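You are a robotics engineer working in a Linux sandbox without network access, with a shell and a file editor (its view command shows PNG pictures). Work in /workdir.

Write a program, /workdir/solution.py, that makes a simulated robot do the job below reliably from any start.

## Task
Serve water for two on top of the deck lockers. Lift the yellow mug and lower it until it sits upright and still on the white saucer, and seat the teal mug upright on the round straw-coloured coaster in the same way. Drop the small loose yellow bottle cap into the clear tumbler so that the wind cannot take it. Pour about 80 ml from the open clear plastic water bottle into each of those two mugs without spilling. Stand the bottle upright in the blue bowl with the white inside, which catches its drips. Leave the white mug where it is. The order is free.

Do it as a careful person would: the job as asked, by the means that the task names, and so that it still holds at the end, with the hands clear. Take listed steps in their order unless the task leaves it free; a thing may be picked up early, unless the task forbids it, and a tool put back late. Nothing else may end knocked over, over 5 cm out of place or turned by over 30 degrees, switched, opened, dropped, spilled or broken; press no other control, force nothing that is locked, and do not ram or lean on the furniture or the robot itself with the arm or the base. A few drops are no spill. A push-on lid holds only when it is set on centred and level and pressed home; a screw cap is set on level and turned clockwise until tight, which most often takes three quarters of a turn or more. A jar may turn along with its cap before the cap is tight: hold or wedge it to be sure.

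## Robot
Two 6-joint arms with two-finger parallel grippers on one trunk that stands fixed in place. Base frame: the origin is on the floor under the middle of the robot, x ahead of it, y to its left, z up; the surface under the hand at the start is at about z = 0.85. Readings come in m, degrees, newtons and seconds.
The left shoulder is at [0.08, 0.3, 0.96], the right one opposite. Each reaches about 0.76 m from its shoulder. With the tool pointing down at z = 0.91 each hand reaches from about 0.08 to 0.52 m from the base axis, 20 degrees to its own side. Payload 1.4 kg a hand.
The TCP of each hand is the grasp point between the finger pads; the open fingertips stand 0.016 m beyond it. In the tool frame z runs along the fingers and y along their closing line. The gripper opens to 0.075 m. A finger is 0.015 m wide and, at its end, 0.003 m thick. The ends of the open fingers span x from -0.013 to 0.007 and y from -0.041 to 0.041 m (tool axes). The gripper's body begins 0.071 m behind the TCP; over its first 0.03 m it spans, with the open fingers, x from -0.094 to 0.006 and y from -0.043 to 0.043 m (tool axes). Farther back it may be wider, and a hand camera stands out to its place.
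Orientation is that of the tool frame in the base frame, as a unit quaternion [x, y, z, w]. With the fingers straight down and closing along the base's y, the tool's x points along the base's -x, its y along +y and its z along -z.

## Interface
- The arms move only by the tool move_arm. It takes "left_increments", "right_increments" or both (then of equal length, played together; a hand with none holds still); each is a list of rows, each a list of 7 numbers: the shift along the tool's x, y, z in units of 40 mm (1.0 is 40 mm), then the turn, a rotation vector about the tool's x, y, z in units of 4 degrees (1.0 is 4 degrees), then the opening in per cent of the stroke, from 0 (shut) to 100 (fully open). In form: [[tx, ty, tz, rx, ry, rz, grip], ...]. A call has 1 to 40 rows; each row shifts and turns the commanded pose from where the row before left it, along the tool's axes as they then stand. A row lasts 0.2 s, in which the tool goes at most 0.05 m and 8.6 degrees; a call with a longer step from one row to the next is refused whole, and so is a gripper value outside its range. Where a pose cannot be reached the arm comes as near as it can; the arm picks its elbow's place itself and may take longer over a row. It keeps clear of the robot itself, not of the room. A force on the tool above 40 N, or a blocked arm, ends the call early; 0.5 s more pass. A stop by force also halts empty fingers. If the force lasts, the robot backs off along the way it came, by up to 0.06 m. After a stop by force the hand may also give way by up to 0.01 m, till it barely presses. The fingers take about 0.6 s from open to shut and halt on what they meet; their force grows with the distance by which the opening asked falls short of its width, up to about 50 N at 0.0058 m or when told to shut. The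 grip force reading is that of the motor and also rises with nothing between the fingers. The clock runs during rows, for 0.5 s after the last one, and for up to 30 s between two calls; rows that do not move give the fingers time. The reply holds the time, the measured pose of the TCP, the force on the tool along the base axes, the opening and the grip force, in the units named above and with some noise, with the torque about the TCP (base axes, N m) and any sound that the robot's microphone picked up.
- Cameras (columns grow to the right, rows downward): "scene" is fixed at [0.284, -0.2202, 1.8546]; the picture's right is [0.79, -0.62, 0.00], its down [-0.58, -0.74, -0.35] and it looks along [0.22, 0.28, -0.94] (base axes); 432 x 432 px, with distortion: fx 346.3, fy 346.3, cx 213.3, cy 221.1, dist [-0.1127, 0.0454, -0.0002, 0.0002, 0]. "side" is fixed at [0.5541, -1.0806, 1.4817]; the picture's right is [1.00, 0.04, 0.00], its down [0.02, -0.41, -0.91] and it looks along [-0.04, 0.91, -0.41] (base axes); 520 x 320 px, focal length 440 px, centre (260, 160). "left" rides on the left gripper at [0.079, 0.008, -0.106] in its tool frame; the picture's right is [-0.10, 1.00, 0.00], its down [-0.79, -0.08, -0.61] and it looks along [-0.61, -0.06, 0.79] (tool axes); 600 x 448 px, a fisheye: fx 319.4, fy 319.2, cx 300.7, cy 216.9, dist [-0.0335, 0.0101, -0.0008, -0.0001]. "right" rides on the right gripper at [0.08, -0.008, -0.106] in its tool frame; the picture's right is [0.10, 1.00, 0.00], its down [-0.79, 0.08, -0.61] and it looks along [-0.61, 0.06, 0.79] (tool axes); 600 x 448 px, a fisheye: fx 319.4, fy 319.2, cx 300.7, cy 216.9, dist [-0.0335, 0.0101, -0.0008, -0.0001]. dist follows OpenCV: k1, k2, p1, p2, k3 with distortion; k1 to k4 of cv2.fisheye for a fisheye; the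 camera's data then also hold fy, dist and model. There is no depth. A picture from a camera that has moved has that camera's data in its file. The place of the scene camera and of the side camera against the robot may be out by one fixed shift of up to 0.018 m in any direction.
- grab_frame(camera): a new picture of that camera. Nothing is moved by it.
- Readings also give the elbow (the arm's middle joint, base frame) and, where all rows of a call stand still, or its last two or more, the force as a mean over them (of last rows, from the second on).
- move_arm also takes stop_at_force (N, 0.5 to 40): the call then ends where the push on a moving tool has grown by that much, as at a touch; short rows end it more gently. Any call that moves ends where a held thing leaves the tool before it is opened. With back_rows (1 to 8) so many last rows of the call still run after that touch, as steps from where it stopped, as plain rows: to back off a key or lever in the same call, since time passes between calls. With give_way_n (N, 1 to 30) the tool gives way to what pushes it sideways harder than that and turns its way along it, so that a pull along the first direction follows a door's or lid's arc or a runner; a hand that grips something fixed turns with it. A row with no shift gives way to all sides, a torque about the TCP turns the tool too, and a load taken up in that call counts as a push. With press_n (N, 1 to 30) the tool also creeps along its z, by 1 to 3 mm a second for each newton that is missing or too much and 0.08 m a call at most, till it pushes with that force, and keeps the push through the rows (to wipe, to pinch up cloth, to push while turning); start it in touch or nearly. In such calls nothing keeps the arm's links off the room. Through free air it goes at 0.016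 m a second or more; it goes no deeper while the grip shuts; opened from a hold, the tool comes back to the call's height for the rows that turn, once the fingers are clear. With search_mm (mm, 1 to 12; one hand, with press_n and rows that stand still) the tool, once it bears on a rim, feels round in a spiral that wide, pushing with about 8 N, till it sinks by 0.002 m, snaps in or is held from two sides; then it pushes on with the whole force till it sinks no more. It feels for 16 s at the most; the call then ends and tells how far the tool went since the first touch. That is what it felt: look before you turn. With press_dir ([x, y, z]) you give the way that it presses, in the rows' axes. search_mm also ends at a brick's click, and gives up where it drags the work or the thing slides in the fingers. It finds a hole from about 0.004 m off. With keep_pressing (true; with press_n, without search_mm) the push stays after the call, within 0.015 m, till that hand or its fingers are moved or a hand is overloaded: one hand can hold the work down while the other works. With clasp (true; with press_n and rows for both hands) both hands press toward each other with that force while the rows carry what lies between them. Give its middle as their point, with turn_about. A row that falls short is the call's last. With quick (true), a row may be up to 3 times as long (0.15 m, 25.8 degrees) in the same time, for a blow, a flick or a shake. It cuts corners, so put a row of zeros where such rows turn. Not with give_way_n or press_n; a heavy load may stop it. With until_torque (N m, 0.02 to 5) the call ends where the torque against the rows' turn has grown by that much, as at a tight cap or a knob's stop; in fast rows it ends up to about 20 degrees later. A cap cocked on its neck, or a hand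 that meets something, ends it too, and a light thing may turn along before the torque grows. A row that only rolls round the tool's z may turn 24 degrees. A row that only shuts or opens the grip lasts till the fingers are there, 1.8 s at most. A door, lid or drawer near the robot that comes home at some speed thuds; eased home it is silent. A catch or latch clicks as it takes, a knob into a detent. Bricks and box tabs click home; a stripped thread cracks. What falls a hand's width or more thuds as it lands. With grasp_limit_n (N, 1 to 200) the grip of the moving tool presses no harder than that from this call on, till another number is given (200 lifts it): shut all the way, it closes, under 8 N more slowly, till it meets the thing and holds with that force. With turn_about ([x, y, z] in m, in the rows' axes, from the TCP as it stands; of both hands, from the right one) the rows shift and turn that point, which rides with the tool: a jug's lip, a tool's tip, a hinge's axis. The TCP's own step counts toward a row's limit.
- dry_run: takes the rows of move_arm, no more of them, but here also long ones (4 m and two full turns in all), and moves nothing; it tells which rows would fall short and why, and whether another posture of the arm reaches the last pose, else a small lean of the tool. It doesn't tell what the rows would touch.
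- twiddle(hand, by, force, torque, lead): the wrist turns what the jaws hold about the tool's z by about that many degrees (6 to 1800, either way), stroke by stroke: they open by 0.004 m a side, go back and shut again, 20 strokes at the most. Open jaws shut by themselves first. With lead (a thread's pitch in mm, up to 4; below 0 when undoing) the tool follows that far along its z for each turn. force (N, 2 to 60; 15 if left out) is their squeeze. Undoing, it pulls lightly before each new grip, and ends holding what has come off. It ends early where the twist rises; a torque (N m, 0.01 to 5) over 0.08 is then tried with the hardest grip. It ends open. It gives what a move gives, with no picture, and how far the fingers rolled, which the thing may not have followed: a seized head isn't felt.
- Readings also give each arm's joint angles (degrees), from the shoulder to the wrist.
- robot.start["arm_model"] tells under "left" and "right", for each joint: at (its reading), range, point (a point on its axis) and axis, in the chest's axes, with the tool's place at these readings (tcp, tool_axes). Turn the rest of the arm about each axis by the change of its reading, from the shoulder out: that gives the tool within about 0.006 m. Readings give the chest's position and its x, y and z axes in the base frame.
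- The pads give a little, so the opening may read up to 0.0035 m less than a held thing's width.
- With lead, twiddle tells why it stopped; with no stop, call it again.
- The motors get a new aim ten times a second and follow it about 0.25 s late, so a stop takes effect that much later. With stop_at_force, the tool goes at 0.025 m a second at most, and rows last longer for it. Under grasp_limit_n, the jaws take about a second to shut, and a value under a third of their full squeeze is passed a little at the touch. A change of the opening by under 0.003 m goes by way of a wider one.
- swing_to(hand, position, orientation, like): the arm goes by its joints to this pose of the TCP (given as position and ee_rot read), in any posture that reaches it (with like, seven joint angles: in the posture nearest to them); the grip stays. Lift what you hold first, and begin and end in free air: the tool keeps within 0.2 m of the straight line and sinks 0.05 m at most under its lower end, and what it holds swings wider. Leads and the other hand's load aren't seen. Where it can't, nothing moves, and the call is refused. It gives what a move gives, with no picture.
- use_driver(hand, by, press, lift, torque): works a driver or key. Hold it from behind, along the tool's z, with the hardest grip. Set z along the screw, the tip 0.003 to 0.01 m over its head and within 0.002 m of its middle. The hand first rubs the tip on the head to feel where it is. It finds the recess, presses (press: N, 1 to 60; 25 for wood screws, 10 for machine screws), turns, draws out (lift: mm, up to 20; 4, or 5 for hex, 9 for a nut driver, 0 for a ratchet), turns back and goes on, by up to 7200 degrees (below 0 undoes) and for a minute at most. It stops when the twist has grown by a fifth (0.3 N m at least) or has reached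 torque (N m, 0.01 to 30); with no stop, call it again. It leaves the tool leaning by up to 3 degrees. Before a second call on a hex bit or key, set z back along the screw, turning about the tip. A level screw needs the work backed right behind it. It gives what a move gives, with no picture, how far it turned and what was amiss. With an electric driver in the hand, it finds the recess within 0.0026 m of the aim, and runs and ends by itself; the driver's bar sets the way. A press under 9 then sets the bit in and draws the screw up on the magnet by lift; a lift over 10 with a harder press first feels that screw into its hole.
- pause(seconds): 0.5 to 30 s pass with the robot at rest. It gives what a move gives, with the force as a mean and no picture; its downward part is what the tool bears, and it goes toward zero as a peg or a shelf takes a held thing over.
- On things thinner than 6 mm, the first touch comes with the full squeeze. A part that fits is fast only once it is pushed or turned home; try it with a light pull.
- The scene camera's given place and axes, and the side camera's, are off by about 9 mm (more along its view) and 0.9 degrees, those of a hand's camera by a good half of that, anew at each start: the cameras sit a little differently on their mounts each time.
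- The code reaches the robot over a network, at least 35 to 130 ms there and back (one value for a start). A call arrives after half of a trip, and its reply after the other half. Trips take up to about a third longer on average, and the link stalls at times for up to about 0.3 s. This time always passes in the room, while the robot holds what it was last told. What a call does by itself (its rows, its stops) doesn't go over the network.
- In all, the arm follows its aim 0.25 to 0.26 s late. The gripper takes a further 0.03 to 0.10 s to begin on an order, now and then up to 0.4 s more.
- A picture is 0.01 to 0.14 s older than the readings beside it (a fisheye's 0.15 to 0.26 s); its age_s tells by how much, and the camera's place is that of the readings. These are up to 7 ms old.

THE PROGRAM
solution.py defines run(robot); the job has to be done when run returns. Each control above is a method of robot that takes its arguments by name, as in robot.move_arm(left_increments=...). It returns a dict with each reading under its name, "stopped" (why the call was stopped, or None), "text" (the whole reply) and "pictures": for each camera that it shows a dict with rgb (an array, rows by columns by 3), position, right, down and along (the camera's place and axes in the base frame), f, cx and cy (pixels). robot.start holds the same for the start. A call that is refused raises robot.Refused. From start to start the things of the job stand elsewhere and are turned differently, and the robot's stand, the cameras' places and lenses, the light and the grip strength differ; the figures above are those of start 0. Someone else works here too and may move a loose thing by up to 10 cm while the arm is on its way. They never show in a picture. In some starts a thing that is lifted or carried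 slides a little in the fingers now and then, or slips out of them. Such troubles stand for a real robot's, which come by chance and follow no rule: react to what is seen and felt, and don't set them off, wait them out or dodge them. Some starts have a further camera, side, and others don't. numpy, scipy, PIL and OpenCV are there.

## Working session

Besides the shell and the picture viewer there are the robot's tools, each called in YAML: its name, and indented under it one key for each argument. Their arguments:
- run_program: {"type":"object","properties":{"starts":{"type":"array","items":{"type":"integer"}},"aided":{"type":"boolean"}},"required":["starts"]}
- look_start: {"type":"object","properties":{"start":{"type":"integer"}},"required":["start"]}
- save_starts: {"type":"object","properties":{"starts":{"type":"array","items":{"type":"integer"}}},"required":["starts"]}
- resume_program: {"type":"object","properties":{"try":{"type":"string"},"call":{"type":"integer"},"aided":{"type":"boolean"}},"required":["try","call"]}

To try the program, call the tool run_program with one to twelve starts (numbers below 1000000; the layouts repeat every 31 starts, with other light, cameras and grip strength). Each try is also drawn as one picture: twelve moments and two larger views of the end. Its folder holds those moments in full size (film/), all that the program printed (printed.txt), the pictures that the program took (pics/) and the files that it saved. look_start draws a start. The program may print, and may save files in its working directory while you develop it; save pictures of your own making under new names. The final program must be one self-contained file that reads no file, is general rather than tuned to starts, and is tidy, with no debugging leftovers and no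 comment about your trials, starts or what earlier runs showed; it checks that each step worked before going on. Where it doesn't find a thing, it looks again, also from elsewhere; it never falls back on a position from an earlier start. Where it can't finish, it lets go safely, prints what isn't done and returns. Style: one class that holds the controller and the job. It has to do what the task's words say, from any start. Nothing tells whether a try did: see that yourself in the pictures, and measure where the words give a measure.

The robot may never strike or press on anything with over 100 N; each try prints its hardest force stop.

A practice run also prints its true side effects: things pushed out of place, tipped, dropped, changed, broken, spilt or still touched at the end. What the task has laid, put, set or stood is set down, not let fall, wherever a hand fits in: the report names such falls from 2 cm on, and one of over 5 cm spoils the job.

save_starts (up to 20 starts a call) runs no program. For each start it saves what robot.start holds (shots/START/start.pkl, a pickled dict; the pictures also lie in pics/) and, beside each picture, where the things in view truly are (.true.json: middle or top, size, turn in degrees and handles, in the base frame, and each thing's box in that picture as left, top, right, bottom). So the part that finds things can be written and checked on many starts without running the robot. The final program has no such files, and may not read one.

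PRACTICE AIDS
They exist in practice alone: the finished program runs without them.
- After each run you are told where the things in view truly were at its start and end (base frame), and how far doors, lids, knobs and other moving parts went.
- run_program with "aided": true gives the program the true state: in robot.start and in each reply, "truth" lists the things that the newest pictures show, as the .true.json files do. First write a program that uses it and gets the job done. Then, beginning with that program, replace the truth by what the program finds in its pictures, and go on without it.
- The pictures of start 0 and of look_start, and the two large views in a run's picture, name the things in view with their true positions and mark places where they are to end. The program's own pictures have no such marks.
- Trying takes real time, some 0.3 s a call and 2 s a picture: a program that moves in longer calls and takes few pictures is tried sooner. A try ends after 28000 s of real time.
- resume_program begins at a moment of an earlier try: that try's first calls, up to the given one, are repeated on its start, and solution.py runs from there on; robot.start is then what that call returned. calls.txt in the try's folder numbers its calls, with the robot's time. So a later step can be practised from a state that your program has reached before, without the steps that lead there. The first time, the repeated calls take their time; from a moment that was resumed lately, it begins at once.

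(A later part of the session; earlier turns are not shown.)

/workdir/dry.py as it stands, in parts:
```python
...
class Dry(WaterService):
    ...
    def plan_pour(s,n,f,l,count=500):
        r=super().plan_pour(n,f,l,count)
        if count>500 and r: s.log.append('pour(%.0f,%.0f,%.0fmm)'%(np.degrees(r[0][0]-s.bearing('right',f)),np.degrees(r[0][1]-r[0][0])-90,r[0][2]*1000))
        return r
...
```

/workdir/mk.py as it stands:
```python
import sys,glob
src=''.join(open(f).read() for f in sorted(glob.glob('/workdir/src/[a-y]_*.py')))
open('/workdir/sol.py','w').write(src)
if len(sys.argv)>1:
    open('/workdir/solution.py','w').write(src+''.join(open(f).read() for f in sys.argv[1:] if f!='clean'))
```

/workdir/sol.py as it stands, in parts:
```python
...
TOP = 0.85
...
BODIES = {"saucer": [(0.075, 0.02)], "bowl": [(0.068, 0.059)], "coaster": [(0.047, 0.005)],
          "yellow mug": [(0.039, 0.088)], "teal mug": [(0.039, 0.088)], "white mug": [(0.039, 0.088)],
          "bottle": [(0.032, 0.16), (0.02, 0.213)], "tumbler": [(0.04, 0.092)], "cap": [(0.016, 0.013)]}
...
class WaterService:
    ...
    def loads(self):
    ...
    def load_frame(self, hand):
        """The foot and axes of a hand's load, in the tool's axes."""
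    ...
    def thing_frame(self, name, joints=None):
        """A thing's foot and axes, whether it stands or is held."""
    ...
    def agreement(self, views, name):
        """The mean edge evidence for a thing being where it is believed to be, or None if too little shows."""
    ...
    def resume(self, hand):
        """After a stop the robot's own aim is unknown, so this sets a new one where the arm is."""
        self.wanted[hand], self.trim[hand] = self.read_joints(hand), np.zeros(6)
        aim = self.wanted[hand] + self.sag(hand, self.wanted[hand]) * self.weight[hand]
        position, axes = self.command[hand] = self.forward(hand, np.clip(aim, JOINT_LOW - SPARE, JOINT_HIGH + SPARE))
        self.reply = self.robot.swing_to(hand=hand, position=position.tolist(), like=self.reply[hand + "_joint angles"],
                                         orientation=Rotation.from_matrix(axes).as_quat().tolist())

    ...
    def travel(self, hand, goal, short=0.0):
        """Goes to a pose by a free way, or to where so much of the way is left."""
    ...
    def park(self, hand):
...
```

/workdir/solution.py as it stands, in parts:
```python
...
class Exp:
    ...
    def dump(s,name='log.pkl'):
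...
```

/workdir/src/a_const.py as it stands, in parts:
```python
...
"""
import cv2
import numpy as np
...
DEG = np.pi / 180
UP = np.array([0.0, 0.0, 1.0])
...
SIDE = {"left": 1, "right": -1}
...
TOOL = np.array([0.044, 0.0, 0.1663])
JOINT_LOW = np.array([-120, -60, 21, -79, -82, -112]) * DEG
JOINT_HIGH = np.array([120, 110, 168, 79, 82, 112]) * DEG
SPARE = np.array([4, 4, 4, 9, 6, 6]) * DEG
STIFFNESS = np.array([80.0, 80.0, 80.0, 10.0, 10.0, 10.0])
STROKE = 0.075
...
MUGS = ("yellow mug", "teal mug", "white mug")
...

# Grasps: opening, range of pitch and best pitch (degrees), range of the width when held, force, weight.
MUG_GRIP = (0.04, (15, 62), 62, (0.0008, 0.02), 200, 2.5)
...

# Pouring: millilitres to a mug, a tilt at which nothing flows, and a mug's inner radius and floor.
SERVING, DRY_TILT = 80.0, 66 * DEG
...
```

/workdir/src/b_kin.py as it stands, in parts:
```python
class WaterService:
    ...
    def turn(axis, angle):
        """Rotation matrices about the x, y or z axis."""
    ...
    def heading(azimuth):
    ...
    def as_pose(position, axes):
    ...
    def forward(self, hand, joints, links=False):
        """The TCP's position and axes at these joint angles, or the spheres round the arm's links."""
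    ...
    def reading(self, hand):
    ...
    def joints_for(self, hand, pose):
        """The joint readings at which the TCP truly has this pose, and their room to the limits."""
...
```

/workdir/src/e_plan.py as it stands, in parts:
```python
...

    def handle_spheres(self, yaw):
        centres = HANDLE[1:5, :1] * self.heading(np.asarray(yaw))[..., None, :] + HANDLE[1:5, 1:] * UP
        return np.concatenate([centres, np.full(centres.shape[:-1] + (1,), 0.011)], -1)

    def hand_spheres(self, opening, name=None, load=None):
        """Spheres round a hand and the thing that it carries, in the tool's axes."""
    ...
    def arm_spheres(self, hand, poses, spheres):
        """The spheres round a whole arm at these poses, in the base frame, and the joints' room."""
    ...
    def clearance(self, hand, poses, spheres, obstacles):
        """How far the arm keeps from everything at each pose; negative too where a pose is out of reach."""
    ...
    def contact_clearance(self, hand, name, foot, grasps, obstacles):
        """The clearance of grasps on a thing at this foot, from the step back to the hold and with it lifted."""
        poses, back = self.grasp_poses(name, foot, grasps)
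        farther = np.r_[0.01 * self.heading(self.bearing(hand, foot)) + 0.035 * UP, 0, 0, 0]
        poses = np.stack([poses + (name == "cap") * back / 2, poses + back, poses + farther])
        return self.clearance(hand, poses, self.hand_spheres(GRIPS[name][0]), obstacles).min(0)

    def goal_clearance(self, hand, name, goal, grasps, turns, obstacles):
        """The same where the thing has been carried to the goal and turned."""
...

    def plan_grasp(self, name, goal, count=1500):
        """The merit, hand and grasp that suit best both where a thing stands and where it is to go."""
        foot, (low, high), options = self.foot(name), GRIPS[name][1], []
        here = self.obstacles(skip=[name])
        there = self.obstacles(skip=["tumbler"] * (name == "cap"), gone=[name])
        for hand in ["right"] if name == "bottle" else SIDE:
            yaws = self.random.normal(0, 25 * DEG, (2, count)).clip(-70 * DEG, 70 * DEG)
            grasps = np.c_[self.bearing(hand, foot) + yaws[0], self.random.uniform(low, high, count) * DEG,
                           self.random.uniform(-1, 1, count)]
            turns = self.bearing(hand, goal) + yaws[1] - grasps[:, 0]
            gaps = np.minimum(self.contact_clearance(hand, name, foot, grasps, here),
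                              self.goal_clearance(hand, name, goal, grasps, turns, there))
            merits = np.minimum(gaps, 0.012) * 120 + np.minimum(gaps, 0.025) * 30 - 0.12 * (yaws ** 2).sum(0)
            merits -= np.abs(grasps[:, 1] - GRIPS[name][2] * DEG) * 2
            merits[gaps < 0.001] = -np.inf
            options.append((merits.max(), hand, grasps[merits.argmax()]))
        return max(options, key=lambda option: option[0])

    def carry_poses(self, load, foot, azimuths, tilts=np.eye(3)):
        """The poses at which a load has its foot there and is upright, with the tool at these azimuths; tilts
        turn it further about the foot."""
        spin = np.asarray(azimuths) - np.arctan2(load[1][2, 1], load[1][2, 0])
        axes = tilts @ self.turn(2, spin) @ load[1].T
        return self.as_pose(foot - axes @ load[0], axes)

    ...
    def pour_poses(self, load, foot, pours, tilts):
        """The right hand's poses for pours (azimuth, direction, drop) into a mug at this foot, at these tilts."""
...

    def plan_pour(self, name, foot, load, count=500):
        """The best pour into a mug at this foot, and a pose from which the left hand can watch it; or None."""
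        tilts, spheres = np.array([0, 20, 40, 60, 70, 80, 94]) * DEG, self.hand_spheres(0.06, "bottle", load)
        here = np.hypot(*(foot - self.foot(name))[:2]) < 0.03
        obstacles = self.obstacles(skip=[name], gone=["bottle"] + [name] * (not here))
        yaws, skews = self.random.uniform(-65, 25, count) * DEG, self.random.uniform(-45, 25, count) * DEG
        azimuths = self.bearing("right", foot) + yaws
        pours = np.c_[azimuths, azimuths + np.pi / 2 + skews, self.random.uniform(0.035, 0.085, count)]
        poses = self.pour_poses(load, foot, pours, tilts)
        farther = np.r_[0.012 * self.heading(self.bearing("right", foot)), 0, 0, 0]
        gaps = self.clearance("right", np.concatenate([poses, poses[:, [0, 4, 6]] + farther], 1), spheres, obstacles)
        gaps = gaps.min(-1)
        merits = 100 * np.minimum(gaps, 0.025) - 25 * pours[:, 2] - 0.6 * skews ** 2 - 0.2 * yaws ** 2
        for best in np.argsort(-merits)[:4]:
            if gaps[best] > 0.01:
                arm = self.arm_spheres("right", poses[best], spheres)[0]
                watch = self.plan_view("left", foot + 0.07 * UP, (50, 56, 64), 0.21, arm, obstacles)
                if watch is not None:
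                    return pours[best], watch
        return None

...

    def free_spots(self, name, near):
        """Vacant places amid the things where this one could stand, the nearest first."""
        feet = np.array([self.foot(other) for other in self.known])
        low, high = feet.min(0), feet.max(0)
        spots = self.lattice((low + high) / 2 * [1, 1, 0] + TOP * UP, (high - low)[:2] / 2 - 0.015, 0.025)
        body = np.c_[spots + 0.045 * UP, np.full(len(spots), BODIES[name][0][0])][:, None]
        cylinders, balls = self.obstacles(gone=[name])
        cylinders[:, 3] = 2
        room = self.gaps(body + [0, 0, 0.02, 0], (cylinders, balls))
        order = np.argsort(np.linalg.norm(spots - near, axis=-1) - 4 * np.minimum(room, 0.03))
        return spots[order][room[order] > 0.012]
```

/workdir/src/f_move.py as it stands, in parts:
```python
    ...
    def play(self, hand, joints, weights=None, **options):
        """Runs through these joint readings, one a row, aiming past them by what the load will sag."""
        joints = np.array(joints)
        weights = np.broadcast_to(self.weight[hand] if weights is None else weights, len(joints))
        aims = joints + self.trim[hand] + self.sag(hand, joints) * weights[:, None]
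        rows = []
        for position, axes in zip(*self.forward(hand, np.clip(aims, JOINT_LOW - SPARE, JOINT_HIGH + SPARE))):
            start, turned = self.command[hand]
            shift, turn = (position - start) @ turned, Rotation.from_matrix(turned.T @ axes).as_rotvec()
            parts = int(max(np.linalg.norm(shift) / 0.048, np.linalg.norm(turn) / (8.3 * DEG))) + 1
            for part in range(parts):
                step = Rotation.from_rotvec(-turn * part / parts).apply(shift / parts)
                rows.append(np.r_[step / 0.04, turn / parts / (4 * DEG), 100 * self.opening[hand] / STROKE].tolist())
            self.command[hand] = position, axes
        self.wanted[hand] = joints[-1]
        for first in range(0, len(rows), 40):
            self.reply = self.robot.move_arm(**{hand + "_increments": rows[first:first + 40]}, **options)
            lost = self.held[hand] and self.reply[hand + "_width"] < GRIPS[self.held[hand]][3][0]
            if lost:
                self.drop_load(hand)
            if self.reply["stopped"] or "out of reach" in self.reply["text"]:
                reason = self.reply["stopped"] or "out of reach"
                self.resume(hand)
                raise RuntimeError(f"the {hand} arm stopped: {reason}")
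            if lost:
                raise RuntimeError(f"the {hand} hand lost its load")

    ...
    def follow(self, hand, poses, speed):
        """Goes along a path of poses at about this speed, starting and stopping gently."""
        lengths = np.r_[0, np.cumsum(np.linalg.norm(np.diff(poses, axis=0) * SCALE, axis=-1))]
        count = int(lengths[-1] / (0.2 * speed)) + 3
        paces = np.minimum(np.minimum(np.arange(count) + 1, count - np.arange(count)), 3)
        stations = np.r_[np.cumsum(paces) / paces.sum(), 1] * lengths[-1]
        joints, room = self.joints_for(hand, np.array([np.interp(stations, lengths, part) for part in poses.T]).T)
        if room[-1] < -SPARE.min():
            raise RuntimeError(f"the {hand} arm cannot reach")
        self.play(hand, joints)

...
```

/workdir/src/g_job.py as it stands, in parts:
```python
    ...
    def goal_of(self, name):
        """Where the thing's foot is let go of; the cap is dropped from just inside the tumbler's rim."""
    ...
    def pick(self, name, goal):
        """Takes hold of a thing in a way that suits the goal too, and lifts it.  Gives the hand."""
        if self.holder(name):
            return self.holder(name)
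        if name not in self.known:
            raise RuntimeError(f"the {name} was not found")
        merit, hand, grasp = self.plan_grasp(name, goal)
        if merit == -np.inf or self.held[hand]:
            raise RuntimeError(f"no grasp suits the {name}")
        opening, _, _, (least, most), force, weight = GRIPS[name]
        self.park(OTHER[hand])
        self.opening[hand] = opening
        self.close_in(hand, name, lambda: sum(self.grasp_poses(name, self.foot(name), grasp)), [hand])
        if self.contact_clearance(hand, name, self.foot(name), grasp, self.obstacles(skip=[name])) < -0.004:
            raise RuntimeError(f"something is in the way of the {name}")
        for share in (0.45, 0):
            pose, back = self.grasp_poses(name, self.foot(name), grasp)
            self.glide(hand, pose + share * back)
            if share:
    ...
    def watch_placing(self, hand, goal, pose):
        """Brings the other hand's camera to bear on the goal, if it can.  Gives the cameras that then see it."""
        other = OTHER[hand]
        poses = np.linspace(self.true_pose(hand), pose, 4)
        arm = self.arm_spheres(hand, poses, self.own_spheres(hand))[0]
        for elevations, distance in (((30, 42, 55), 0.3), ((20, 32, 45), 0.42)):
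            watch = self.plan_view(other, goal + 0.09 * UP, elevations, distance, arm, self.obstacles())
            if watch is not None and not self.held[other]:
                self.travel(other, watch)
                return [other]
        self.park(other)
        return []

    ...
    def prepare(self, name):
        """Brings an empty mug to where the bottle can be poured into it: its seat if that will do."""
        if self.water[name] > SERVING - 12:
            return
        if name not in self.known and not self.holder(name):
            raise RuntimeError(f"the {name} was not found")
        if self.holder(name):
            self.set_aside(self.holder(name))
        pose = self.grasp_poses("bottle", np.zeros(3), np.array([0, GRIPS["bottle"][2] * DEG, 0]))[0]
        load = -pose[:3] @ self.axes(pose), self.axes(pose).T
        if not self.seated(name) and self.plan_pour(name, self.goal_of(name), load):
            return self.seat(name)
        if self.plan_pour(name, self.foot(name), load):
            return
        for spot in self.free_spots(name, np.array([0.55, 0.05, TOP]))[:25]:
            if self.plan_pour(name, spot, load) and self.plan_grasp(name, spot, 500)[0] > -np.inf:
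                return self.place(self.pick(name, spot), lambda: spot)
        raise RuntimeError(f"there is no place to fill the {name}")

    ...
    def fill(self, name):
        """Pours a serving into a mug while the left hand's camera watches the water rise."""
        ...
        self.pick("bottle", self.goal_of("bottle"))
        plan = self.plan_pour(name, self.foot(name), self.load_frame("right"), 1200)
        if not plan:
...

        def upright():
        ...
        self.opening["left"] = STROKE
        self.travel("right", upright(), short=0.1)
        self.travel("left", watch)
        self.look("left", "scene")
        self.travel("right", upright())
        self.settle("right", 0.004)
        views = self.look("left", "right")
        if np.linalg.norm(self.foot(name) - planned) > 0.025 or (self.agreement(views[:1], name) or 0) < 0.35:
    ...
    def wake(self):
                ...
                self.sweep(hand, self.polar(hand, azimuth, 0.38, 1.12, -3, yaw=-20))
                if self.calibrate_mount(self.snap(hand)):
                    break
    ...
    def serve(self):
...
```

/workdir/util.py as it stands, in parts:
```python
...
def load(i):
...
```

```bash
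cd /workdir; python - <<'E'
s=open('src/a_const.py').read()
i=s.index('JOINT_LOW');j=s.index('STIFFNESS')
s=s[:i]+'''JOINT_RANGE = np.array([[-140, -80, 16, -88, -88, -118], [140, 115, 173, 88, 88, 118]]) * DEG
JOINT_LOW = np.array([-120, -60, 21, -79, -82, -112]) * DEG
JOINT_HIGH = np.array([120, 110, 168, 85, 82, 112]) * DEG
'''+s[j:]
open('src/a_const.py','w').write(s)
for f in ('src/f_move.py','src/g_job.py'):
    s=open(f).read().replace('JOINT_LOW - SPARE, JOINT_HIGH + SPARE','*JOINT_RANGE').replace('-SPARE.min()','-3 * DEG')
    open(f,'w').write(s)
s=open('src/e_plan.py').read()
def rep(a,b,new):
    global s
    i=s.index(a);j=s.index(b,i) if b else len(s)
    s=s[:i]+new+s[j:]
s=s.replace('''    def handle_spheres(''','''    def optimise(self, merit, low, high, count):
        """The best parameters in a box and their merit, by sampling ever closer round the best so far."""
        low, high = np.array(low), np.array(high)
        draws = self.random.uniform(low, high, (count, len(low)))
        for width in (0.12, 0.06, 0.025):
            elite = draws[np.argsort(-merit(draws))[:12]]
            draws = elite[np.arange(count // 3) % len(elite)]
            draws[len(elite):] += width * (high - low) * self.random.standard_normal(draws[len(elite):].shape)
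            draws = draws.clip(low, high)
        merits = merit(draws)
        return draws[merits.argmax()], merits.max()

    def handle_spheres(''')
rep('    def plan_grasp','    def carry_poses','''    def plan_grasp(self, name, goal):
        """The hand and grasp that suit best both where a thing stands and where it is to go; or None."""
        foot, grip, options = self.foot(name), GRIPS[name], []
        here = self.obstacles(skip=[name])
        there = self.obstacles(skip=["tumbler"] * (name == "cap"), gone=[name])
        for hand in ["right"] if name == "bottle" else SIDE:
            offset = np.array([self.bearing(hand, foot), 0, 0])

            def gaps(draws):
                grasps = draws[..., :3] + offset
                turns = self.bearing(hand, goal) + draws[..., 3] - grasps[..., 0]
                return np.minimum(self.contact_clearance(hand, name, foot, grasps, here),
                                  self.goal_clearance(hand, name, goal, grasps, turns, there))

            def merit(draws):
                free = gaps(draws)
                return (120 * np.minimum(free, 0.008) + 25 * np.minimum(free, 0.022) - 0.15 * draws[:, 0] ** 2
                        - 0.15 * draws[:, 3] ** 2 - 2 * np.abs(draws[:, 1] - grip.pitches[1] * DEG))

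            best, score = self.optimise(merit, [-1.2, grip.pitches[0] * DEG, -1, -1.2],
                                        [1.2, grip.pitches[2] * DEG, 1, 1.2], 900)
            if gaps(best) > 0:
                options.append((score, hand, best[:3] + offset))
        return max(options, key=lambda option: option[0])[1:] if options else None

''')
rep('    def plan_pour','    def free_spots','''    def plan_pour(self, name, foot, load, margin):
        """The best pour into a mug at this foot, and a pose from which the left hand can watch it; or None."""
        tilts, spheres = np.array([0, 25, 50, 66, 80, 94]) * DEG, self.hand_spheres(0.06, "bottle", load)
        here = np.hypot(*(foot - self.foot(name))[:2]) < 0.03
        obstacles = self.obstacles(skip=[name], gone=["bottle"] + [name] * (not here))
        bearing = self.bearing("right", foot)
        farther = np.r_[margin * self.heading(bearing), 0, 0, 0]

        def pours(draws):
            return draws @ [[1, 1, 0], [0, 1, 0], [0, 0, 1]] + [bearing, bearing + np.pi / 2, 0]

        def gaps(draws):
            poses = self.pour_poses(load, foot, pours(draws), tilts)
            poses = np.concatenate([poses, poses[..., [0, 3, 5], :] + farther], -2)
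            return self.clearance("right", poses, spheres, obstacles).min(-1)

        def merit(draws):
            return 100 * np.minimum(gaps(draws), 0.022) - 25 * draws[:, 2] - draws[:, :2] ** 2 @ [0.2, 0.6]

        best = self.optimise(merit, [-65 * DEG, -45 * DEG, 0.035], [25 * DEG, 25 * DEG, 0.08], 360)[0]
        if gaps(best) < margin * 0.8:
            return None
        arm = self.arm_spheres("right", self.pour_poses(load, foot, pours(best), tilts), spheres)[0]
        watch = self.plan_view("left", foot + 0.07 * UP, (50, 56, 64), 0.22, arm, obstacles, 0.012 + margin)
        return None if watch is None else (pours(best), watch)

    def plan_view(self, hand, target, elevations, distance, arm, obstacles, margin):
        """A pose whose camera sees the target from about this far and this high (least, best, most), clear of
        and not blinded by the other arm's spheres at each of its poses; or None."""
        obstacles = obstacles[0], np.concatenate([obstacles[1], arm.reshape(-1, 4)])

        def assess(draws):
            azimuth, elevation, reach, spin, across, up = np.moveaxis(draws, -1, 0)
            sight = self.turn(2, self.bearing(hand, target) + azimuth) @ self.turn(1, elevation + np.pi / 2)
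            axes = sight @ self.turn(2, spin) @ self.turn(1, -across) @ self.turn(0, -up) @ self.mount[hand][1].T
            ray = -reach[..., None] * sight[..., 2]
            poses = self.as_pose(target + ray - axes @ self.mount[hand][0], axes)
            line = target + np.linspace(0.3, 1, 8)[:, None] * ray[..., None, :]
            blind = self.gaps(np.insert(line, 3, 0.0, -1), (np.zeros((0, 4)), arm[-1]))
            steep = 0.1 * (70 * DEG - poses[..., 4]) + 0.05
            room = np.minimum(self.joints_for(hand, poses)[1] - 2 * DEG, 0)
            gaps = self.clearance(hand, poses, self.hand_spheres(STROKE), obstacles)
            return poses, np.minimum(np.minimum(gaps, blind + 0.015), steep) + room

        def merit(draws):
            return (60 * np.minimum(assess(draws)[1], 0.045) - 8 * np.abs(draws[:, 2] - distance)
                    - 3 * np.abs(draws[:, 1] - elevations[1] * DEG) - 0.5 * draws[:, 4] ** 2)

        best = self.optimise(merit, [-1.2, elevations[0] * DEG, 0.85 * distance, -0.6, -0.65, 0.26],
                             [1.2, elevations[2] * DEG, 1.5 * distance, 3.8, 0.65, 0.44], 900)[0]
        pose, gap = assess(best)
        return pose if gap > margin else None

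''')
s=s.replace('GRIPS[name][0]','GRIPS[name].opening')
open('src/e_plan.py','w').write(s)
s=open('src/f_move.py').read().replace('GRIPS[self.held[hand]][3][0]','GRIPS[self.held[hand]].widths[0]');open('src/f_move.py','w').write(s)
s=open('src/g_job.py').read()
s=s.replace('''        merit, hand, grasp = self.plan_grasp(name, goal)
        if merit == -np.inf or self.held[hand]:
            raise RuntimeError(f"no grasp suits the {name}")
        opening, _, _, (least, most), force, weight = GRIPS[name]
''','''        hand, grasp = self.plan_grasp(name, goal) or (None, None)
        if not hand or self.held[hand]:
            raise RuntimeError(f"no grasp suits the {name}")
        opening, _, (least, most), force, weight = GRIPS[name]
''').replace('GRIPS[name][0]','GRIPS[name].opening').replace('GRIPS["bottle"][2]','GRIPS["bottle"].pitches[1]')
s=s.replace('self.goal_of(name), load)','self.goal_of(name), load, 0.015)').replace('self.foot(name), load)','self.foot(name), load, 0.015)').replace('spot, load) and self.plan_grasp(name, spot, 500)[0] > -np.inf','spot, load, 0.022) and self.plan_grasp(name, spot)').replace('self.load_frame("right"), 1200)','self.load_frame("right"), 0.007)').replace('distance, arm, self.obstacles())','distance, arm, self.obstacles(), 0.03)')
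open('src/g_job.py','w').write(s)
s=open('src/a_const.py').read()
i=s.index('# Grasps:');j=s.index('# Pouring')
s=s[:i]+'''# Grasps: opening, the tool's pitch (least, best, most, in degrees), range of the held width, force, weight.
Grip = namedtuple("Grip", "opening pitches widths force weight")
GRIPS = {"cap": Grip(0.055, (45, 66, 70), (0.02, 0.036), 15, 0.0),
         "bottle": Grip(STROKE, (4, 10, 20), (0.05, 0.068), 45, 4.6),
         **dict.fromkeys(MUGS[:2], Grip(0.04, (15, 62, 62), (0.0008, 0.02), 200, 2.5))}

'''+s[j:]
s=s.replace('import cv2','from collections import namedtuple\n\nimport cv2')
open('src/a_const.py','w').write(s)
s=open('dry.py').read().replace("count=500):","m):").replace("f,l,count)","f,l,m)").replace("count>500","m<.01")
open('dry.py','w').write(s)
E
python mk.py; export OMP_NUM_THREADS=1; (python dry.py $(seq 0 15) > d0.txt &  python dry.py $(seq 16 30) > d1.txt; wait); cat d0.txt d1.txt | grep -v served
```

```text
0 cap:l p66 yel:l p62 @0.55,0.06 bot:r p10 pour(-22,-4,35mm) pour(24,-9,43mm) tea:r p43 yel:l p41 gap 26 high 94 sim 265 cpu 19
1 cap:l p66 tea:r p15 yel:l p59 @0.55,0.04 bot:r p10 pour(-12,-3,35mm) pour(-32,-10,35mm) yel:l p31 gap 18 high 98 sim 275 cpu 21
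177 s: the right arm has no free way
2 cap:l p66 tea:r p37 yel:l p62 bot:r p10 pour(-7,1,35mm) pour(-28,-9,35mm) pour(-25,-14,35mm) gap 27 high 89 sim 247 cpu 12
179 s: the right arm has no free way
3 cap:l p66 tea:r p44 yel:l p48 bot:r p10 pour(-0,-5,35mm) pour(-10,3,79mm) pour(-9,2,79mm) gap 16 high 133 sim 251 cpu 17
4 cap:l p66 tea:l p21 yel:l p60 @0.55,0.04 bot:r p10 pour(-11,-5,35mm) pour(25,-41,36mm) yel:l p35 gap 25 high 90 sim 264 cpu 17
183 s: the right arm has no free way
5 cap:l p66 tea:r p38 yel:l p44 @0.59,-0.00 bot:r p10 pour(8,-10,35mm) pour(-13,-16,35mm) pour(-17,-14,35mm) yel:l p32 gap 24 high 108 sim 291 cpu 22
75 s: the right arm has no free way
6 cap:l p66 tea:r p18 @0.52,0.08 tea:r p18 yel:l p58 @0.52,0.06 bot:r p10 pour(-35,-2,36mm) pour(-47,-10,35mm) yel:l p41 gap 25 high 92 sim 320 cpu 24
55 s: no grasp suits the teal mug
69 s: no grasp suits the teal mug
85 s: no grasp suits the teal mug
102 s: no grasp suits the teal mug
7 cap:l p66 yel:l p52 bot:r p10 pour(16,-13,36mm) pour(3,-8,35mm) tea:r p20 gap 28 high 91 sim 290 cpu 21
8 cap:l p66 tea:l p31 yel:l p60 @0.56,0.05 bot:r p10 pour(-43,-4,38mm) pour(1,-1,35mm) yel:l p60 gap 25 high 91 sim 264 cpu 20
9 cap:l p66 tea:r p15 yel:l p52 @0.54,0.04 bot:r p10 pour(-13,-6,35mm) pour(-30,-5,35mm) yel:l p46 gap 23 high 101 sim 276 cpu 28
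152 s: the bottle does not reach the teal mug
157 s: the bottle does not reach the teal mug
165 s: the bottle does not reach the teal mug
173 s: the bottle does not reach the teal mug
10 cap:l p66 tea:r p35 yel:l p30 @0.55,0.04 bot:r p10 pour(-16,-7,35mm) yel:l p34 tea:r p37 @0.55,0.05 bot:r p10 pour(25,-20,57mm) tea:r p37 gap 27 high 91 sim 422 cpu 41
179 s: the right arm has no free way
200 s: the pour is out of reach
11 cap:l p66 tea:r p30 yel:l p53 bot:r p10 pour(-5,-1,35mm) pour(-46,-3,42mm) pour(-47,-2,47mm) pour(-44,-5,36mm) gap 27 high 90 sim 270 cpu 18
12 cap:l p70 tea:r p35 yel:l p51 @0.54,0.04 bot:r p10 pour(13,-2,35mm) pour(-41,-18,35mm) yel:l p19 gap 19 high 91 sim 270 cpu 22
181 s: the right arm has no free way
13 cap:l p66 tea:r p42 yel:l p62 @0.52,0.03 bot:r p10 pour(24,-33,43mm) pour(-10,-13,35mm) pour(-9,-14,35mm) yel:l p40 gap 22 high 98 sim 289 cpu 26
14 cap:l p66 tea:r p19 yel:l p34 @0.60,0.03 bot:r p10 pour(-3,-6,35mm) pour(-49,-12,35mm) yel:l p35 gap 20 high 190 sim 275 cpu 22
15 cap:l p70 tea:l p32 yel:l p62 @0.54,0.06 bot:r p10 pour(-4,-4,35mm) pour(-15,-9,35mm) yel:l p62 gap 26 high 91 sim 254 cpu 22
178 s: the right arm has no free way
16 cap:l p66 tea:r p37 yel:l p45 bot:r p10 pour(20,-26,51mm) pour(8,-19,42mm) pour(6,-16,52mm) gap 27 high 120 sim 250 cpu 18
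17 cap:l p45 tea:r p23 yel:l p59 @0.56,0.05 bot:r p10 pour(-2,-1,35mm) pour(-41,-18,35mm) yel:l p27 gap 26 high 91 sim 274 cpu 24
18 cap:l p66 tea:r p40 yel:l p54 @0.52,0.01 bot:r p10 pour(-3,2,35mm) pour(-13,-3,35mm) yel:l p47 gap 26 high 104 sim 271 cpu 12
19 cap:l p66 tea:r p31 yel:l p51 @0.55,-0.02 bot:r p10 pour(-6,-2,35mm) pour(4,-5,35mm) yel:l p38 gap 25 high 137 sim 268 cpu 18
136 s: the right arm has no free way
20 cap:l p66 yel:l p32 bot:r p10 pour(-3,-0,35mm) pour(-7,-5,35mm) pour(-8,-4,35mm) tea:r p35 gap 26 high 90 sim 237 cpu 19
76 s: the right arm has no free way
110 s: the right arm has no free way
144 s: the right arm has no free way
21 cap:l p66 tea:r p23 @0.62,0.06 tea:r p23 @0.62,0.06 tea:r p22 @0.62,0.06 tea:r p22 yel:l p24 @0.54,0.06 bot:r p10 pour(-19,-2,44mm) pour(-14,-6,35mm) yel:l p43 gap 13 high 192 sim 379 cpu 32
22 cap:l p66 tea:r p42 yel:l p50 @0.53,0.05 bot:r p10 pour(24,-5,43mm) pour(-1,-41,35mm) yel:l p44 gap 28 high 94 sim 273 cpu 25
163 s: the pour is out of reach
23 cap:l p66 tea:r p30 yel:l p54 bot:r p10 pour(-56,-4,39mm) pour(-55,-3,47mm) pour(-56,-5,37mm) gap 26 high 91 sim 258 cpu 18
24 cap:l p66 tea:r p44 yel:l p62 @0.54,0.04 bot:r p10 pour(-27,-6,37mm) pour(-50,-14,43mm) yel:l p53 gap 17 high 137 sim 270 cpu 22
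25 cap:l p66 tea:r p27 yel:l p44 @0.54,0.04 bot:r p10 pour(-7,-3,35mm) pour(-2,-20,35mm) yel:l p40 gap 27 high 91 sim 263 cpu 26
175 s: the right arm has no free way
26 cap:l p66 tea:r p22 yel:l p55 @0.54,0.06 bot:r p10 pour(-9,-5,35mm) pour(8,-23,35mm) pour(9,-23,35mm) yel:l p19 gap 28 high 89 sim 281 cpu 25
27 cap:l p66 tea:r p43 yel:l p62 @0.50,0.01 bot:r p10 pour(-0,-0,35mm) pour(-0,-0,35mm) yel:l p52 gap 24 high 137 sim 264 cpu 19
28 cap:l p70 tea:l p39 yel:l p38 @0.54,0.08 bot:r p10 pour(0,-0,35mm) pour(-29,-12,35mm) yel:l p41 gap 27 high 92 sim 250 cpu 17
29 cap:l p49 tea:r p35 yel:l p62 @0.55,0.05 bot:r p10 pour(11,-11,35mm) pour(-39,-14,35mm) yel:l p55 gap 27 high 92 sim 272 cpu 24
179 s: the right arm has no free way
202 s: the pour is out of reach
219 s: the pour is out of reach
30 cap:l p66 tea:r p35 yel:l p44 bot:r p10 pour(23,-34,43mm) pour(-55,-1,66mm) pour(-52,-4,64mm) pour(-52,-3,65mm) pour(-48,-7,59mm) gap 27 high 92 sim 293 cpu 27
```

```bash
cd /workdir; ls runs/007_start0/pics | head -8; du -sh runs/007_start0/*; df -h . | tail -1; head -5 runs/007_start0/calls.txt; python - <<'E'
import pickle
L=pickle.load(open('runs/006_start0/log.pkl','rb'))
r=[x for x in L if x[0]=='pour'][0][2];print(r.keys());print(r['text'])
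r=[x for x in L if x[0]=='pour'][1][2];print(r.keys());print(r['text']);print(r['truth'][:3])
E
```

```text
000_left.json
000_left.png
000_right.json
000_right.png
000_scene.json
000_scene.png
000_side.json
000_side.png
4.0K	runs/007_start0/calls.txt
3.2M	runs/007_start0/film
1.4M	runs/007_start0/film.png
22M	runs/007_start0/log.pkl
11M	runs/007_start0/pics
8.0K	runs/007_start0/printed.txt
8.0K	runs/007_start0/solution.py
/dev/vda        252G  2.1G   80G   3% /
1 1.2 s move_arm
2 4.4 s move_arm
3 5.2 s move_arm
4 5.2 s grab_frame
5 8.0 s move_arm
dict_keys(['stopped', 'text', 't', 'left_position', 'left_ee_rot', 'left_wrist_force', 'left_mean force', 'left_ft_torque', 'left_width', 'left_gripper_force', 'left_joint angles', 'left_elbow', 'right_position', 'right_ee_rot', 'right_wrist_force', 'right_mean force', 'right_ft_torque', 'right_width', 'right_gripper_force', 'right_joint angles', 'right_elbow', "right joints allow a turn about the tool's z of", 'chest position', 'chest axes', 'truth', 'pictures'])
t: 120.2
left_position: [0.4102, 0.2113, 1.031]
left_ee_rot: [-0.628, 0.705, -0.237, -0.23]
left_wrist_force: [-0.9, 0.8, -0.7]
left_mean force: [-0.71, 0.18, -0.21]
left_ft_torque: [0.04, -0.01, -0.04]
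left_width: 0.0749
left_gripper_force: 0.0
left_joint angles: [-7.7, 22.4, 0.0, 80.7, 84.9, 52.2, 73.0]
left_elbow: [0.181, 0.3152, 1.2051]
right_position: [0.4875, -0.0141, 0.9693]
right_ee_rot: [-0.573, 0.439, -0.273, 0.636]
right_wrist_force: [-0.5, -0.2, -3.9]
right_mean force: [0.02, -0.04, -4.94]
right_ft_torque: [0.1, 0.17, -0.05]
right_width: 0.0596
right_gripper_force: 37.9
right_joint angles: [42.7, 26.3, 0.0, 132.2, -66.0, 103.6, -75.2]
right_elbow: [0.1604, -0.2056, 1.1997]
right joints allow a turn about the tool's z of: [190.0, -40.0]
chest position: [-0.0001, 0.0001, 0.9601]
chest axes: [[1.0, 0.0, -0.0001], [0.0, 1.0, 0.0], [0.0001, 0.0, 1.0]]
dict_keys(['stopped', 'text', 'taken', 'truth', 'pictures'])
taken
[{'name': 'mug', 'centre': [0.423, 0.082, 0.894], 'size': [0.117, 0.078, 0.088], 'yaw': 3.0, 'tilt': 0, 'foot_top_z': [0.85, 0.938], 'handles': [[0.474, 0.084, 0.9]]}, {'name': 'woven coaster', 'centre': [0.632, -0.032, 0.852], 'size': [0.094, 0.094, 0.005], 'yaw': -5.0, 'tilt': 0, 'foot_top_z': [0.85, 0.855]}, {'name': 'lid', 'centre': [0.45, 0.354, 0.856], 'size': [0.032, 0.032, 0.013], 'yaw': 0.0, 'tilt': 0, 'foot_top_z': [0.85, 0.863]}]
```

```bash
cd /workdir; python - <<'E'
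s=open('src/e_plan.py').read()
s=s.replace('np.array([0, 25, 50, 66, 80, 94])','np.array([0, 14, 28, 42, 55, 66, 80, 94])')
s=s.replace('''            poses = np.concatenate([poses, poses[..., [0, 3, 5], :] + farther], -2)
            return self.clearance("right", poses, spheres, obstacles).min(-1)
''','''            room = np.minimum(self.joints_for("right", poses + farther)[1], 0)
            return np.where(room < 0, 0.2 * room, self.clearance("right", poses, spheres, obstacles)).min(-1)
''')
open('src/e_plan.py','w').write(s)
s=open('src/g_job.py').read()
s=s.replace('''        self.travel("right", upright(), short=0.1)
        self.travel("left", watch)
        self.look("left", "scene")
        self.travel("right", upright())
        self.settle("right", 0.004)
''','''        self.park("left")
        self.travel("right", upright(), short=0.1)
        self.look("scene", "right")
        self.travel("right", upright())
        self.settle("right", 0.004)
        self.travel("left", watch)
''')
open('src/g_job.py','w').write(s)
E
cat > dbg.py <<'E'


import pickle, time, traceback, copy
LIMIT = 600
np.set_printoptions(precision=1, suppress=True, linewidth=220)
class Proxy:
    def __init__(s, robot): s.r = robot; s.start = robot.start; s.Refused = robot.Refused; s.log = []; s.n = 0; s.truth = []; s.t = 0
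    def call(s, name, **k):
        if s.t > LIMIT: raise KeyboardInterrupt
        r = getattr(s.r, name)(**k); s.n += 1; s.t = r.get('t', s.t)
        c = dict(r)
        if r.get('pictures'):
            c['pictures'] = {n: dict(p, rgb=cv2.imencode('.png', p['rgb'])[1]) for n, p in r['pictures'].items()}
            s.truth = r.get('truth', [])
        s.log.append(('call', s.n, name, k, c)); return r
    def move_arm(s, **k): return s.call('move_arm', **k)
    def swing_to(s, **k): return s.call('swing_to', **k)
    def grab_frame(s, **k): return s.call('grab_frame', **k)
    def pause(s, **k): return s.call('pause', **k)
FIELDS = 'state covariance known handle votes mount seen_at held water weight opening trim wanted command load_centre onset'.split()
class Dbg(WaterService):
    depth = 0
    def say(s, *a):
        s.out.write('%3d %5.1f ' % (s.robot.n, s.reply['t']) + ' ' * s.depth + ' '.join(map(str, a)) + '\n'); s.out.flush()
    def shot(s, tag):
        s.robot.log.append((tag, s.robot.n, copy.deepcopy({f: getattr(s, f) for f in FIELDS if hasattr(s, f)})))
    def snap(s, c):
        v = super().snap(c); s.robot.log.append(('view', s.robot.n, c, v['joints'], v['widths'])); return v
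    def look(s, *c):
        s.shot('before'); V = super().look(*c); s.shot('after')
        for v in V:
            s.say('look', v['camera'], ' '.join('%s%d' % (n[:3], 100 * a) for n in s.known + s.loads() if (a := s.agreement([v], n)) is not None))
        for h, n in s.held.items():
            if n:
                f, A = s.thing_frame(n); c = f + A[:, 2] * BODIES[n][-1][1] / 2
                T = [(np.linalg.norm(t['centre'] - c), t) for t in s.robot.truth if 'tilt' in t]
                t = min(T, key=lambda x: x[0])[1] if T else None
                lf, lA = s.load_frame(h)
                s.say('  load', n, 'foot', (f - TOP * UP) * 1000, 'tilt', np.degrees(A[:2, 2]), 'inhand', lf * 1000, np.degrees(lA[:, 2]), 'W %.1f w %.1f' % (s.weight[h], s.reply[h + '_width'] * 1000), t and ('TRUE', t['name'], t['centre'], 'tilt', t['tilt'], t['foot_top_z'], 'mid', (c * 1000)))
        return V
    def locate(s, name, *a, **k):
        old = s.foot(name); r = super().locate(name, *a, **k); s.say('locate', name, r, old * 1000, s.foot(name) * 1000); return r
    def settle(s, h, *a):
        n = s.robot.n; e = lambda: (s.reading(h)[0] - s.forward(h, s.wanted[h])[0]) * 1000
        e0 = e(); super().settle(h, *a); s.say('settle', h, e0, '->', e(), s.robot.n - n, 'trim', np.degrees(s.trim[h]))
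    def measure(s, v, n):
        s.shot('measure'); r = super().measure(v, n); s.say('measure', n, '%.1f' % r, 'tilt %.1f' % np.degrees(np.arccos(s.thing_frame('bottle')[1][2, 2])), [t['tilt'] for t in s.robot.truth if 'bottle' in t['name']]); return r
def traced(name):
    def f(s, *a, **k):
        show = lambda x: x if isinstance(x, (str, float, int, type(None))) else (np.r_[x[:3] * 1000, np.degrees(x[3:])] if np.shape(x) == (6,) else x * 1000) if isinstance(x, np.ndarray) else '.'
        s.say(name, *map(show, a)); s.shot(name); s.depth += 1
        try: r = getattr(WaterService, name)(s, *a, **k)
        except Exception as e: s.say('!!', repr(e)); raise
        finally: s.depth -= 1
        if name.startswith('plan') or name == 'calibrate_mount': s.say('  ->', r if not isinstance(r, tuple) else [np.degrees(x) if np.shape(x) == (3,) else show(x) for x in r])
        if name in ('grip', 'lower'): s.say('  -> width', s.reply[a[0] + '_width'], s.reply[a[0] + '_gripper_force'], 'err', (s.reading(a[0])[0] - s.forward(a[0], s.wanted[a[0]])[0]) * 1000, s.held[a[0]] and (s.thing_frame(s.held[a[0]])[0] - TOP * UP) * 1000)
        if name in ('survey', 'seat'): s.say('  things', *['%s %s' % (n[:3], s.foot(n)[:2] * 1000) for n in s.known])
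        return r
    setattr(Dbg, name, f)
for _n in 'seat pick place prepare fill trickle recover survey travel grip lower let_go lift plan_grasp plan_pour plan_placing set_aside calibrate_mount refit_load'.split(): traced(_n)
def run(robot):
    p = Proxy(robot); w = Dbg(p); w.out = open('log.txt', 'w')
    try: w.serve()
    except KeyboardInterrupt: print('LIMIT')
    except Exception: traceback.print_exc()
    finally:
        w.shot('end'); pickle.dump((robot.start, p.log), open('log.pkl', 'wb'))
E
python mk.py dbg.py; sed -i 's/^LIMIT = 600/LIMIT = 330/' solution.py
```

```text
(no output)
```

run_program:
  starts: [0,1,2,17]
  aided: true

```text
start 0: the program ran to its end; ended at 330 s after 230 calls; force stops 0; side effects: picnic water tipped; picnic water is still touched; picture: runs/008_start0/film.png
truly, at the start (base frame, m): mug middle [0.423, 0.082, 0.894], turned 3.0 degrees; woven coaster middle [0.632, -0.032, 0.852], turned -5.0 degrees; lid middle [0.45, 0.354, 0.856], turned 0.0 degrees; deck tumbler middle [0.444, 0.228, 0.896], turned -92.0 degrees; mug middle [0.555, 0.338, 0.894], turned -84.0 degrees; saucer middle [0.692, 0.228, 0.86], turned -95.0 degrees; picnic water bottle middle [0.508, -0.164, 0.956], turned -52.0 degrees; bowl middle [0.669, -0.211, 0.879], turned -90.0 degrees; mug middle [0.719, -0.336, 0.894], turned 0.0 degrees; deck cloth middle [0.581, -0.621, 0.853]; beaker middle [0.543, -0.245, 0.513], turned -89.0 degrees; towel locker door middle [0.369, 0.255, 0.47], turned to 0.0 degrees (shut 0.0, open 95.0); game locker door middle [0.369, -0.195, 0.47], turned to 0.0 degrees (shut 0.0, open 95.0); picnic mat middle [0.579, 0.629, 0.852]; steel boule middle [0.546, -0.141, 0.496], turned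 -90.0 degrees
truly, at the end (base frame, m): mug middle [0.652, -0.039, 0.899], turned -19.0 degrees; woven coaster middle [0.633, -0.031, 0.852], turned -5.0 degrees; lid middle [0.461, 0.223, 0.868], turned -18.0 degrees; deck tumbler middle [0.445, 0.228, 0.896], turned -93.0 degrees; mug middle [0.539, 0.043, 0.894], turned -119.0 degrees; saucer middle [0.692, 0.228, 0.86], turned -95.0 degrees; picnic water bottle middle [0.572, -0.135, 0.966], turned -51.0 degrees; bowl middle [0.669, -0.211, 0.879], turned -90.0 degrees; mug middle [0.719, -0.336, 0.894], turned 0.0 degrees
truly, parts that move: towel locker door turns from 0 (shut) to 95 (open) degrees: 0 at the start, 0 to 0 on the way, 0 at the end; game locker door turns from 0 (shut) to 95 (open) degrees: 0 at the start, 0 to 0 on the way, 0 at the end
LIMIT

start 1: the program ran to its end; ended at 331 s after 199 calls; force stops 0; side effects: none; picture: runs/008_start1/film.png
truly, at the start (base frame, m): mug middle [0.521, -0.006, 0.894], turned -67.0 degrees; woven coaster middle [0.739, -0.086, 0.852], turned 33.0 degrees; lid middle [0.481, 0.27, 0.856], turned 0.0 degrees; deck tumbler middle [0.506, 0.153, 0.896], turned 103.0 degrees; mug middle [0.641, 0.26, 0.894], turned -16.0 degrees; saucer middle [0.702, 0.095, 0.86], turned 16.0 degrees; picnic water bottle middle [0.469, -0.151, 0.956], turned 111.0 degrees; bowl middle [0.486, -0.289, 0.879], turned 89.0 degrees; picnic mat middle [0.579, 0.579, 0.852]; game locker door middle [0.369, -0.245, 0.47], turned to 0.0 degrees (shut 0.0, open 95.0); towel locker door middle [0.369, 0.205, 0.47], turned to 0.0 degrees (shut 0.0, open 95.0)
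truly, at the end (base frame, m): mug middle [0.521, -0.006, 0.894], turned -67.0 degrees; woven coaster middle [0.739, -0.086, 0.852], turned 33.0 degrees; lid middle [0.509, 0.151, 0.868], turned 25.0 degrees; deck tumbler middle [0.506, 0.153, 0.896], turned 103.0 degrees; mug middle [0.618, -0.02, 0.894], turned -43.0 degrees; saucer middle [0.702, 0.095, 0.86], turned 16.0 degrees; picnic water bottle middle [0.469, -0.151, 0.956], turned 111.0 degrees; bowl middle [0.486, -0.289, 0.879], turned 89.0 degrees
truly, parts that move: game locker door turns from 0 (shut) to 95 (open) degrees: 0 at the start, 0 to 0 on the way, 0 at the end; towel locker door turns from 0 (shut) to 95 (open) degrees: 0 at the start, 0 to 0 on the way, 0 at the end
92 s: no grasp suits the teal mug
108 s: the right arm has no free way
108 s: no grasp suits the teal mug
120 s: the right arm has no free way
120 s: no grasp suits the teal mug
134 s: the right arm has no free way
134 s: no grasp suits the teal mug
147 s: the right arm has no free way
170 s: there is no way to set the yellow mug down there
172 s: the right arm has no free way
221 s: there is no way to set the yellow mug down there
223 s: the right arm has no free way
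291 s: the left arm cannot reach
296 s: the right arm has no free way
LIMIT

start 2: the program ran to its end; ended at 331 s after 235 calls; force stops 0; side effects: picnic water tipped; picnic water is still touched; mug is still touched; picture: runs/008_start2/film.png
truly, at the start (base frame, m): mug middle [0.43, -0.053, 0.894], turned -2.0 degrees; woven coaster middle [0.662, -0.045, 0.852], turned 168.0 degrees; lid middle [0.412, 0.27, 0.856], turned 0.0 degrees; deck tumbler middle [0.413, 0.047, 0.896], turned 0.0 degrees; mug middle [0.553, 0.272, 0.894], turned -26.0 degrees; saucer middle [0.562, 0.1, 0.86], turned 0.0 degrees; picnic water bottle middle [0.551, -0.191, 0.956], turned 87.0 degrees; bowl middle [0.497, -0.323, 0.879], turned -75.0 degrees; picnic mat middle [0.579, 0.579, 0.852]; mug middle [0.681, -0.42, 0.894], turned 0.0 degrees; game locker door middle [0.369, -0.245, 0.47], turned to 0.0 degrees (shut 0.0, open 95.0); towel locker door middle [0.369, 0.205, 0.47], turned to 0.0 degrees (shut 0.0, open 95.0)
truly, at the end (base frame, m): mug middle [0.683, -0.055, 0.899], turned -21.0 degrees; woven coaster middle [0.664, -0.047, 0.852], turned 170.0 degrees; lid middle [0.416, 0.045, 0.868], turned -30.0 degrees; deck tumbler middle [0.413, 0.047, 0.896], turned 0.0 degrees; mug middle [0.575, 0.085, 0.9], turned -46.0 degrees; saucer middle [0.562, 0.1, 0.86], turned 0.0 degrees; picnic water bottle middle [0.709, -0.152, 0.977], turned 57.0 degrees; bowl middle [0.497, -0.323, 0.879], turned -75.0 degrees; mug middle [0.681, -0.42, 0.894], turned 0.0 degrees
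truly, parts that move: game locker door turns from 0 (shut) to 95 (open) degrees: 0 at the start, 0 to 0 on the way, 0 at the end; towel locker door turns from 0 (shut) to 95 (open) degrees: 0 at the start, 0 to 0 on the way, 0 at the end
LIMIT

start 17: the program ran to its end; ended at 286 s after 183 calls; force stops 0; side effects: mug is still touched; picture: runs/008_start17/film.png
truly, at the start (base frame, m): mug middle [0.5, -0.017, 0.894], turned -171.0 degrees; woven coaster middle [0.703, -0.036, 0.852], turned -119.0 degrees; lid middle [0.466, 0.32, 0.856], turned 0.0 degrees; deck tumbler middle [0.479, 0.238, 0.896], turned 16.0 degrees; mug middle [0.562, 0.36, 0.894], turned -8.0 degrees; saucer middle [0.74, 0.182, 0.86], turned -139.0 degrees; picnic water bottle middle [0.57, -0.125, 0.956], turned 91.0 degrees; bowl middle [0.514, -0.246, 0.879], turned -1.0 degrees; mug middle [0.735, -0.37, 0.894], turned 0.0 degrees; deck cloth middle [0.631, -0.621, 0.853]; game locker door middle [0.419, -0.195, 0.47], turned to 0.0 degrees (shut 0.0, open 95.0); towel locker door middle [0.419, 0.255, 0.47], turned to 0.0 degrees (shut 0.0, open 95.0)
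truly, at the end (base frame, m): mug middle [0.523, 0.015, 0.901], turned -129.0 degrees; woven coaster middle [0.703, -0.036, 0.852], turned -119.0 degrees; lid middle [0.482, 0.238, 0.868], turned 23.0 degrees; deck tumbler middle [0.479, 0.238, 0.896], turned 16.0 degrees; mug middle [0.562, 0.36, 0.894], turned -8.0 degrees; saucer middle [0.74, 0.182, 0.86], turned -139.0 degrees; picnic water bottle middle [0.57, -0.125, 0.956], turned 91.0 degrees; bowl middle [0.514, -0.246, 0.879], turned -1.0 degrees; picnic mat middle [0.629, 0.629, 0.852]
truly, parts that move: game locker door turns from 0 (shut) to 95 (open) degrees: 0 at the start, 0 to 0 on the way, 0 at the end; towel locker door turns from 0 (shut) to 95 (open) degrees: 0 at the start, 0 to 0 on the way, 0 at the end
141 s: the right arm has no free way
145 s: the left arm has no free way
150 s: the right arm has no free way
155 s: the left arm has no free way
208 s: there is no way to set the teal mug down there
210 s: the left arm has no free way
276 s: there is no way to set the teal mug down there
278 s: the left arm has no free way
Traceback (most recent call last):
  File "solution.py", line 1536, in run
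    try: w.serve()
         ~~~~~~~^^
  File "solution.py", line 1459, in serve
    self.attempt(step, name)
    ~~~~~~~~~~~~^^^^^^^^^^^^
  File "solution.py", line 1439, in attempt
    return step(*arguments)
  File "solution.py", line 1525, in f
    try: r = getattr(WaterService, name)(s, *a, **k)
             ~~~~~~~~~~~~~~~~~~~~~~~~~~~^^^^^^^^^^^^
  File "solution.py", line 1289, in prepare
    return self.place(self.pick(name, spot), lambda: spot)
                      ~~~~~~~~~^^^^^^^^^^^^
  File "solution.py", line 1525, in f
    try: r = getattr(WaterService, name)(s, *a, **k)
             ~~~~~~~~~~~~~~~~~~~~~~~~~~~^^^^^^^^^^^^
  File "solution.py", line 1164, in pick
    self.close_in(hand, name, lambda: sum(self.grasp_poses(name, self.foot(name), grasp)), [hand])
    ~~~~~~~~~~~~~^^^^^^^^^^^^^^^^^^^^^^^^^^^^^^^^^^^^^^^^^^^^^^^^^^^^^^^^^^^^^^^^^^^^^^^^^^^^^^^^^
  File "solution.py", line 1137, in close_in
    self.look(hand, "scene")
    ~~~~~~~~~^^^^^^^^^^^^^^^
  File "solution.py", line 1503, in look
    s.shot('before'); V = super().look(*c); s.shot('after')
                          ~~~~~~~~~~~~^^^^
  File "solution.py", line 685, in look
    self.absorb(view)
    ~~~~~~~~~~~^^^^^^
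  File "solution.py", line 573, in absorb
    self.fit(view, self.known + self.loads(), prior)
    ~~~~~~~~^^^^^^^^^^^^^^^^^^^^^^^^^^^^^^^^^^^^^^^^
  File "solution.py", line 579, in fit
    total, count = self.support(view, name, masks[name], 0.004)
                                            ~~~~~^^^^^^
KeyError: 'teal mug'
```

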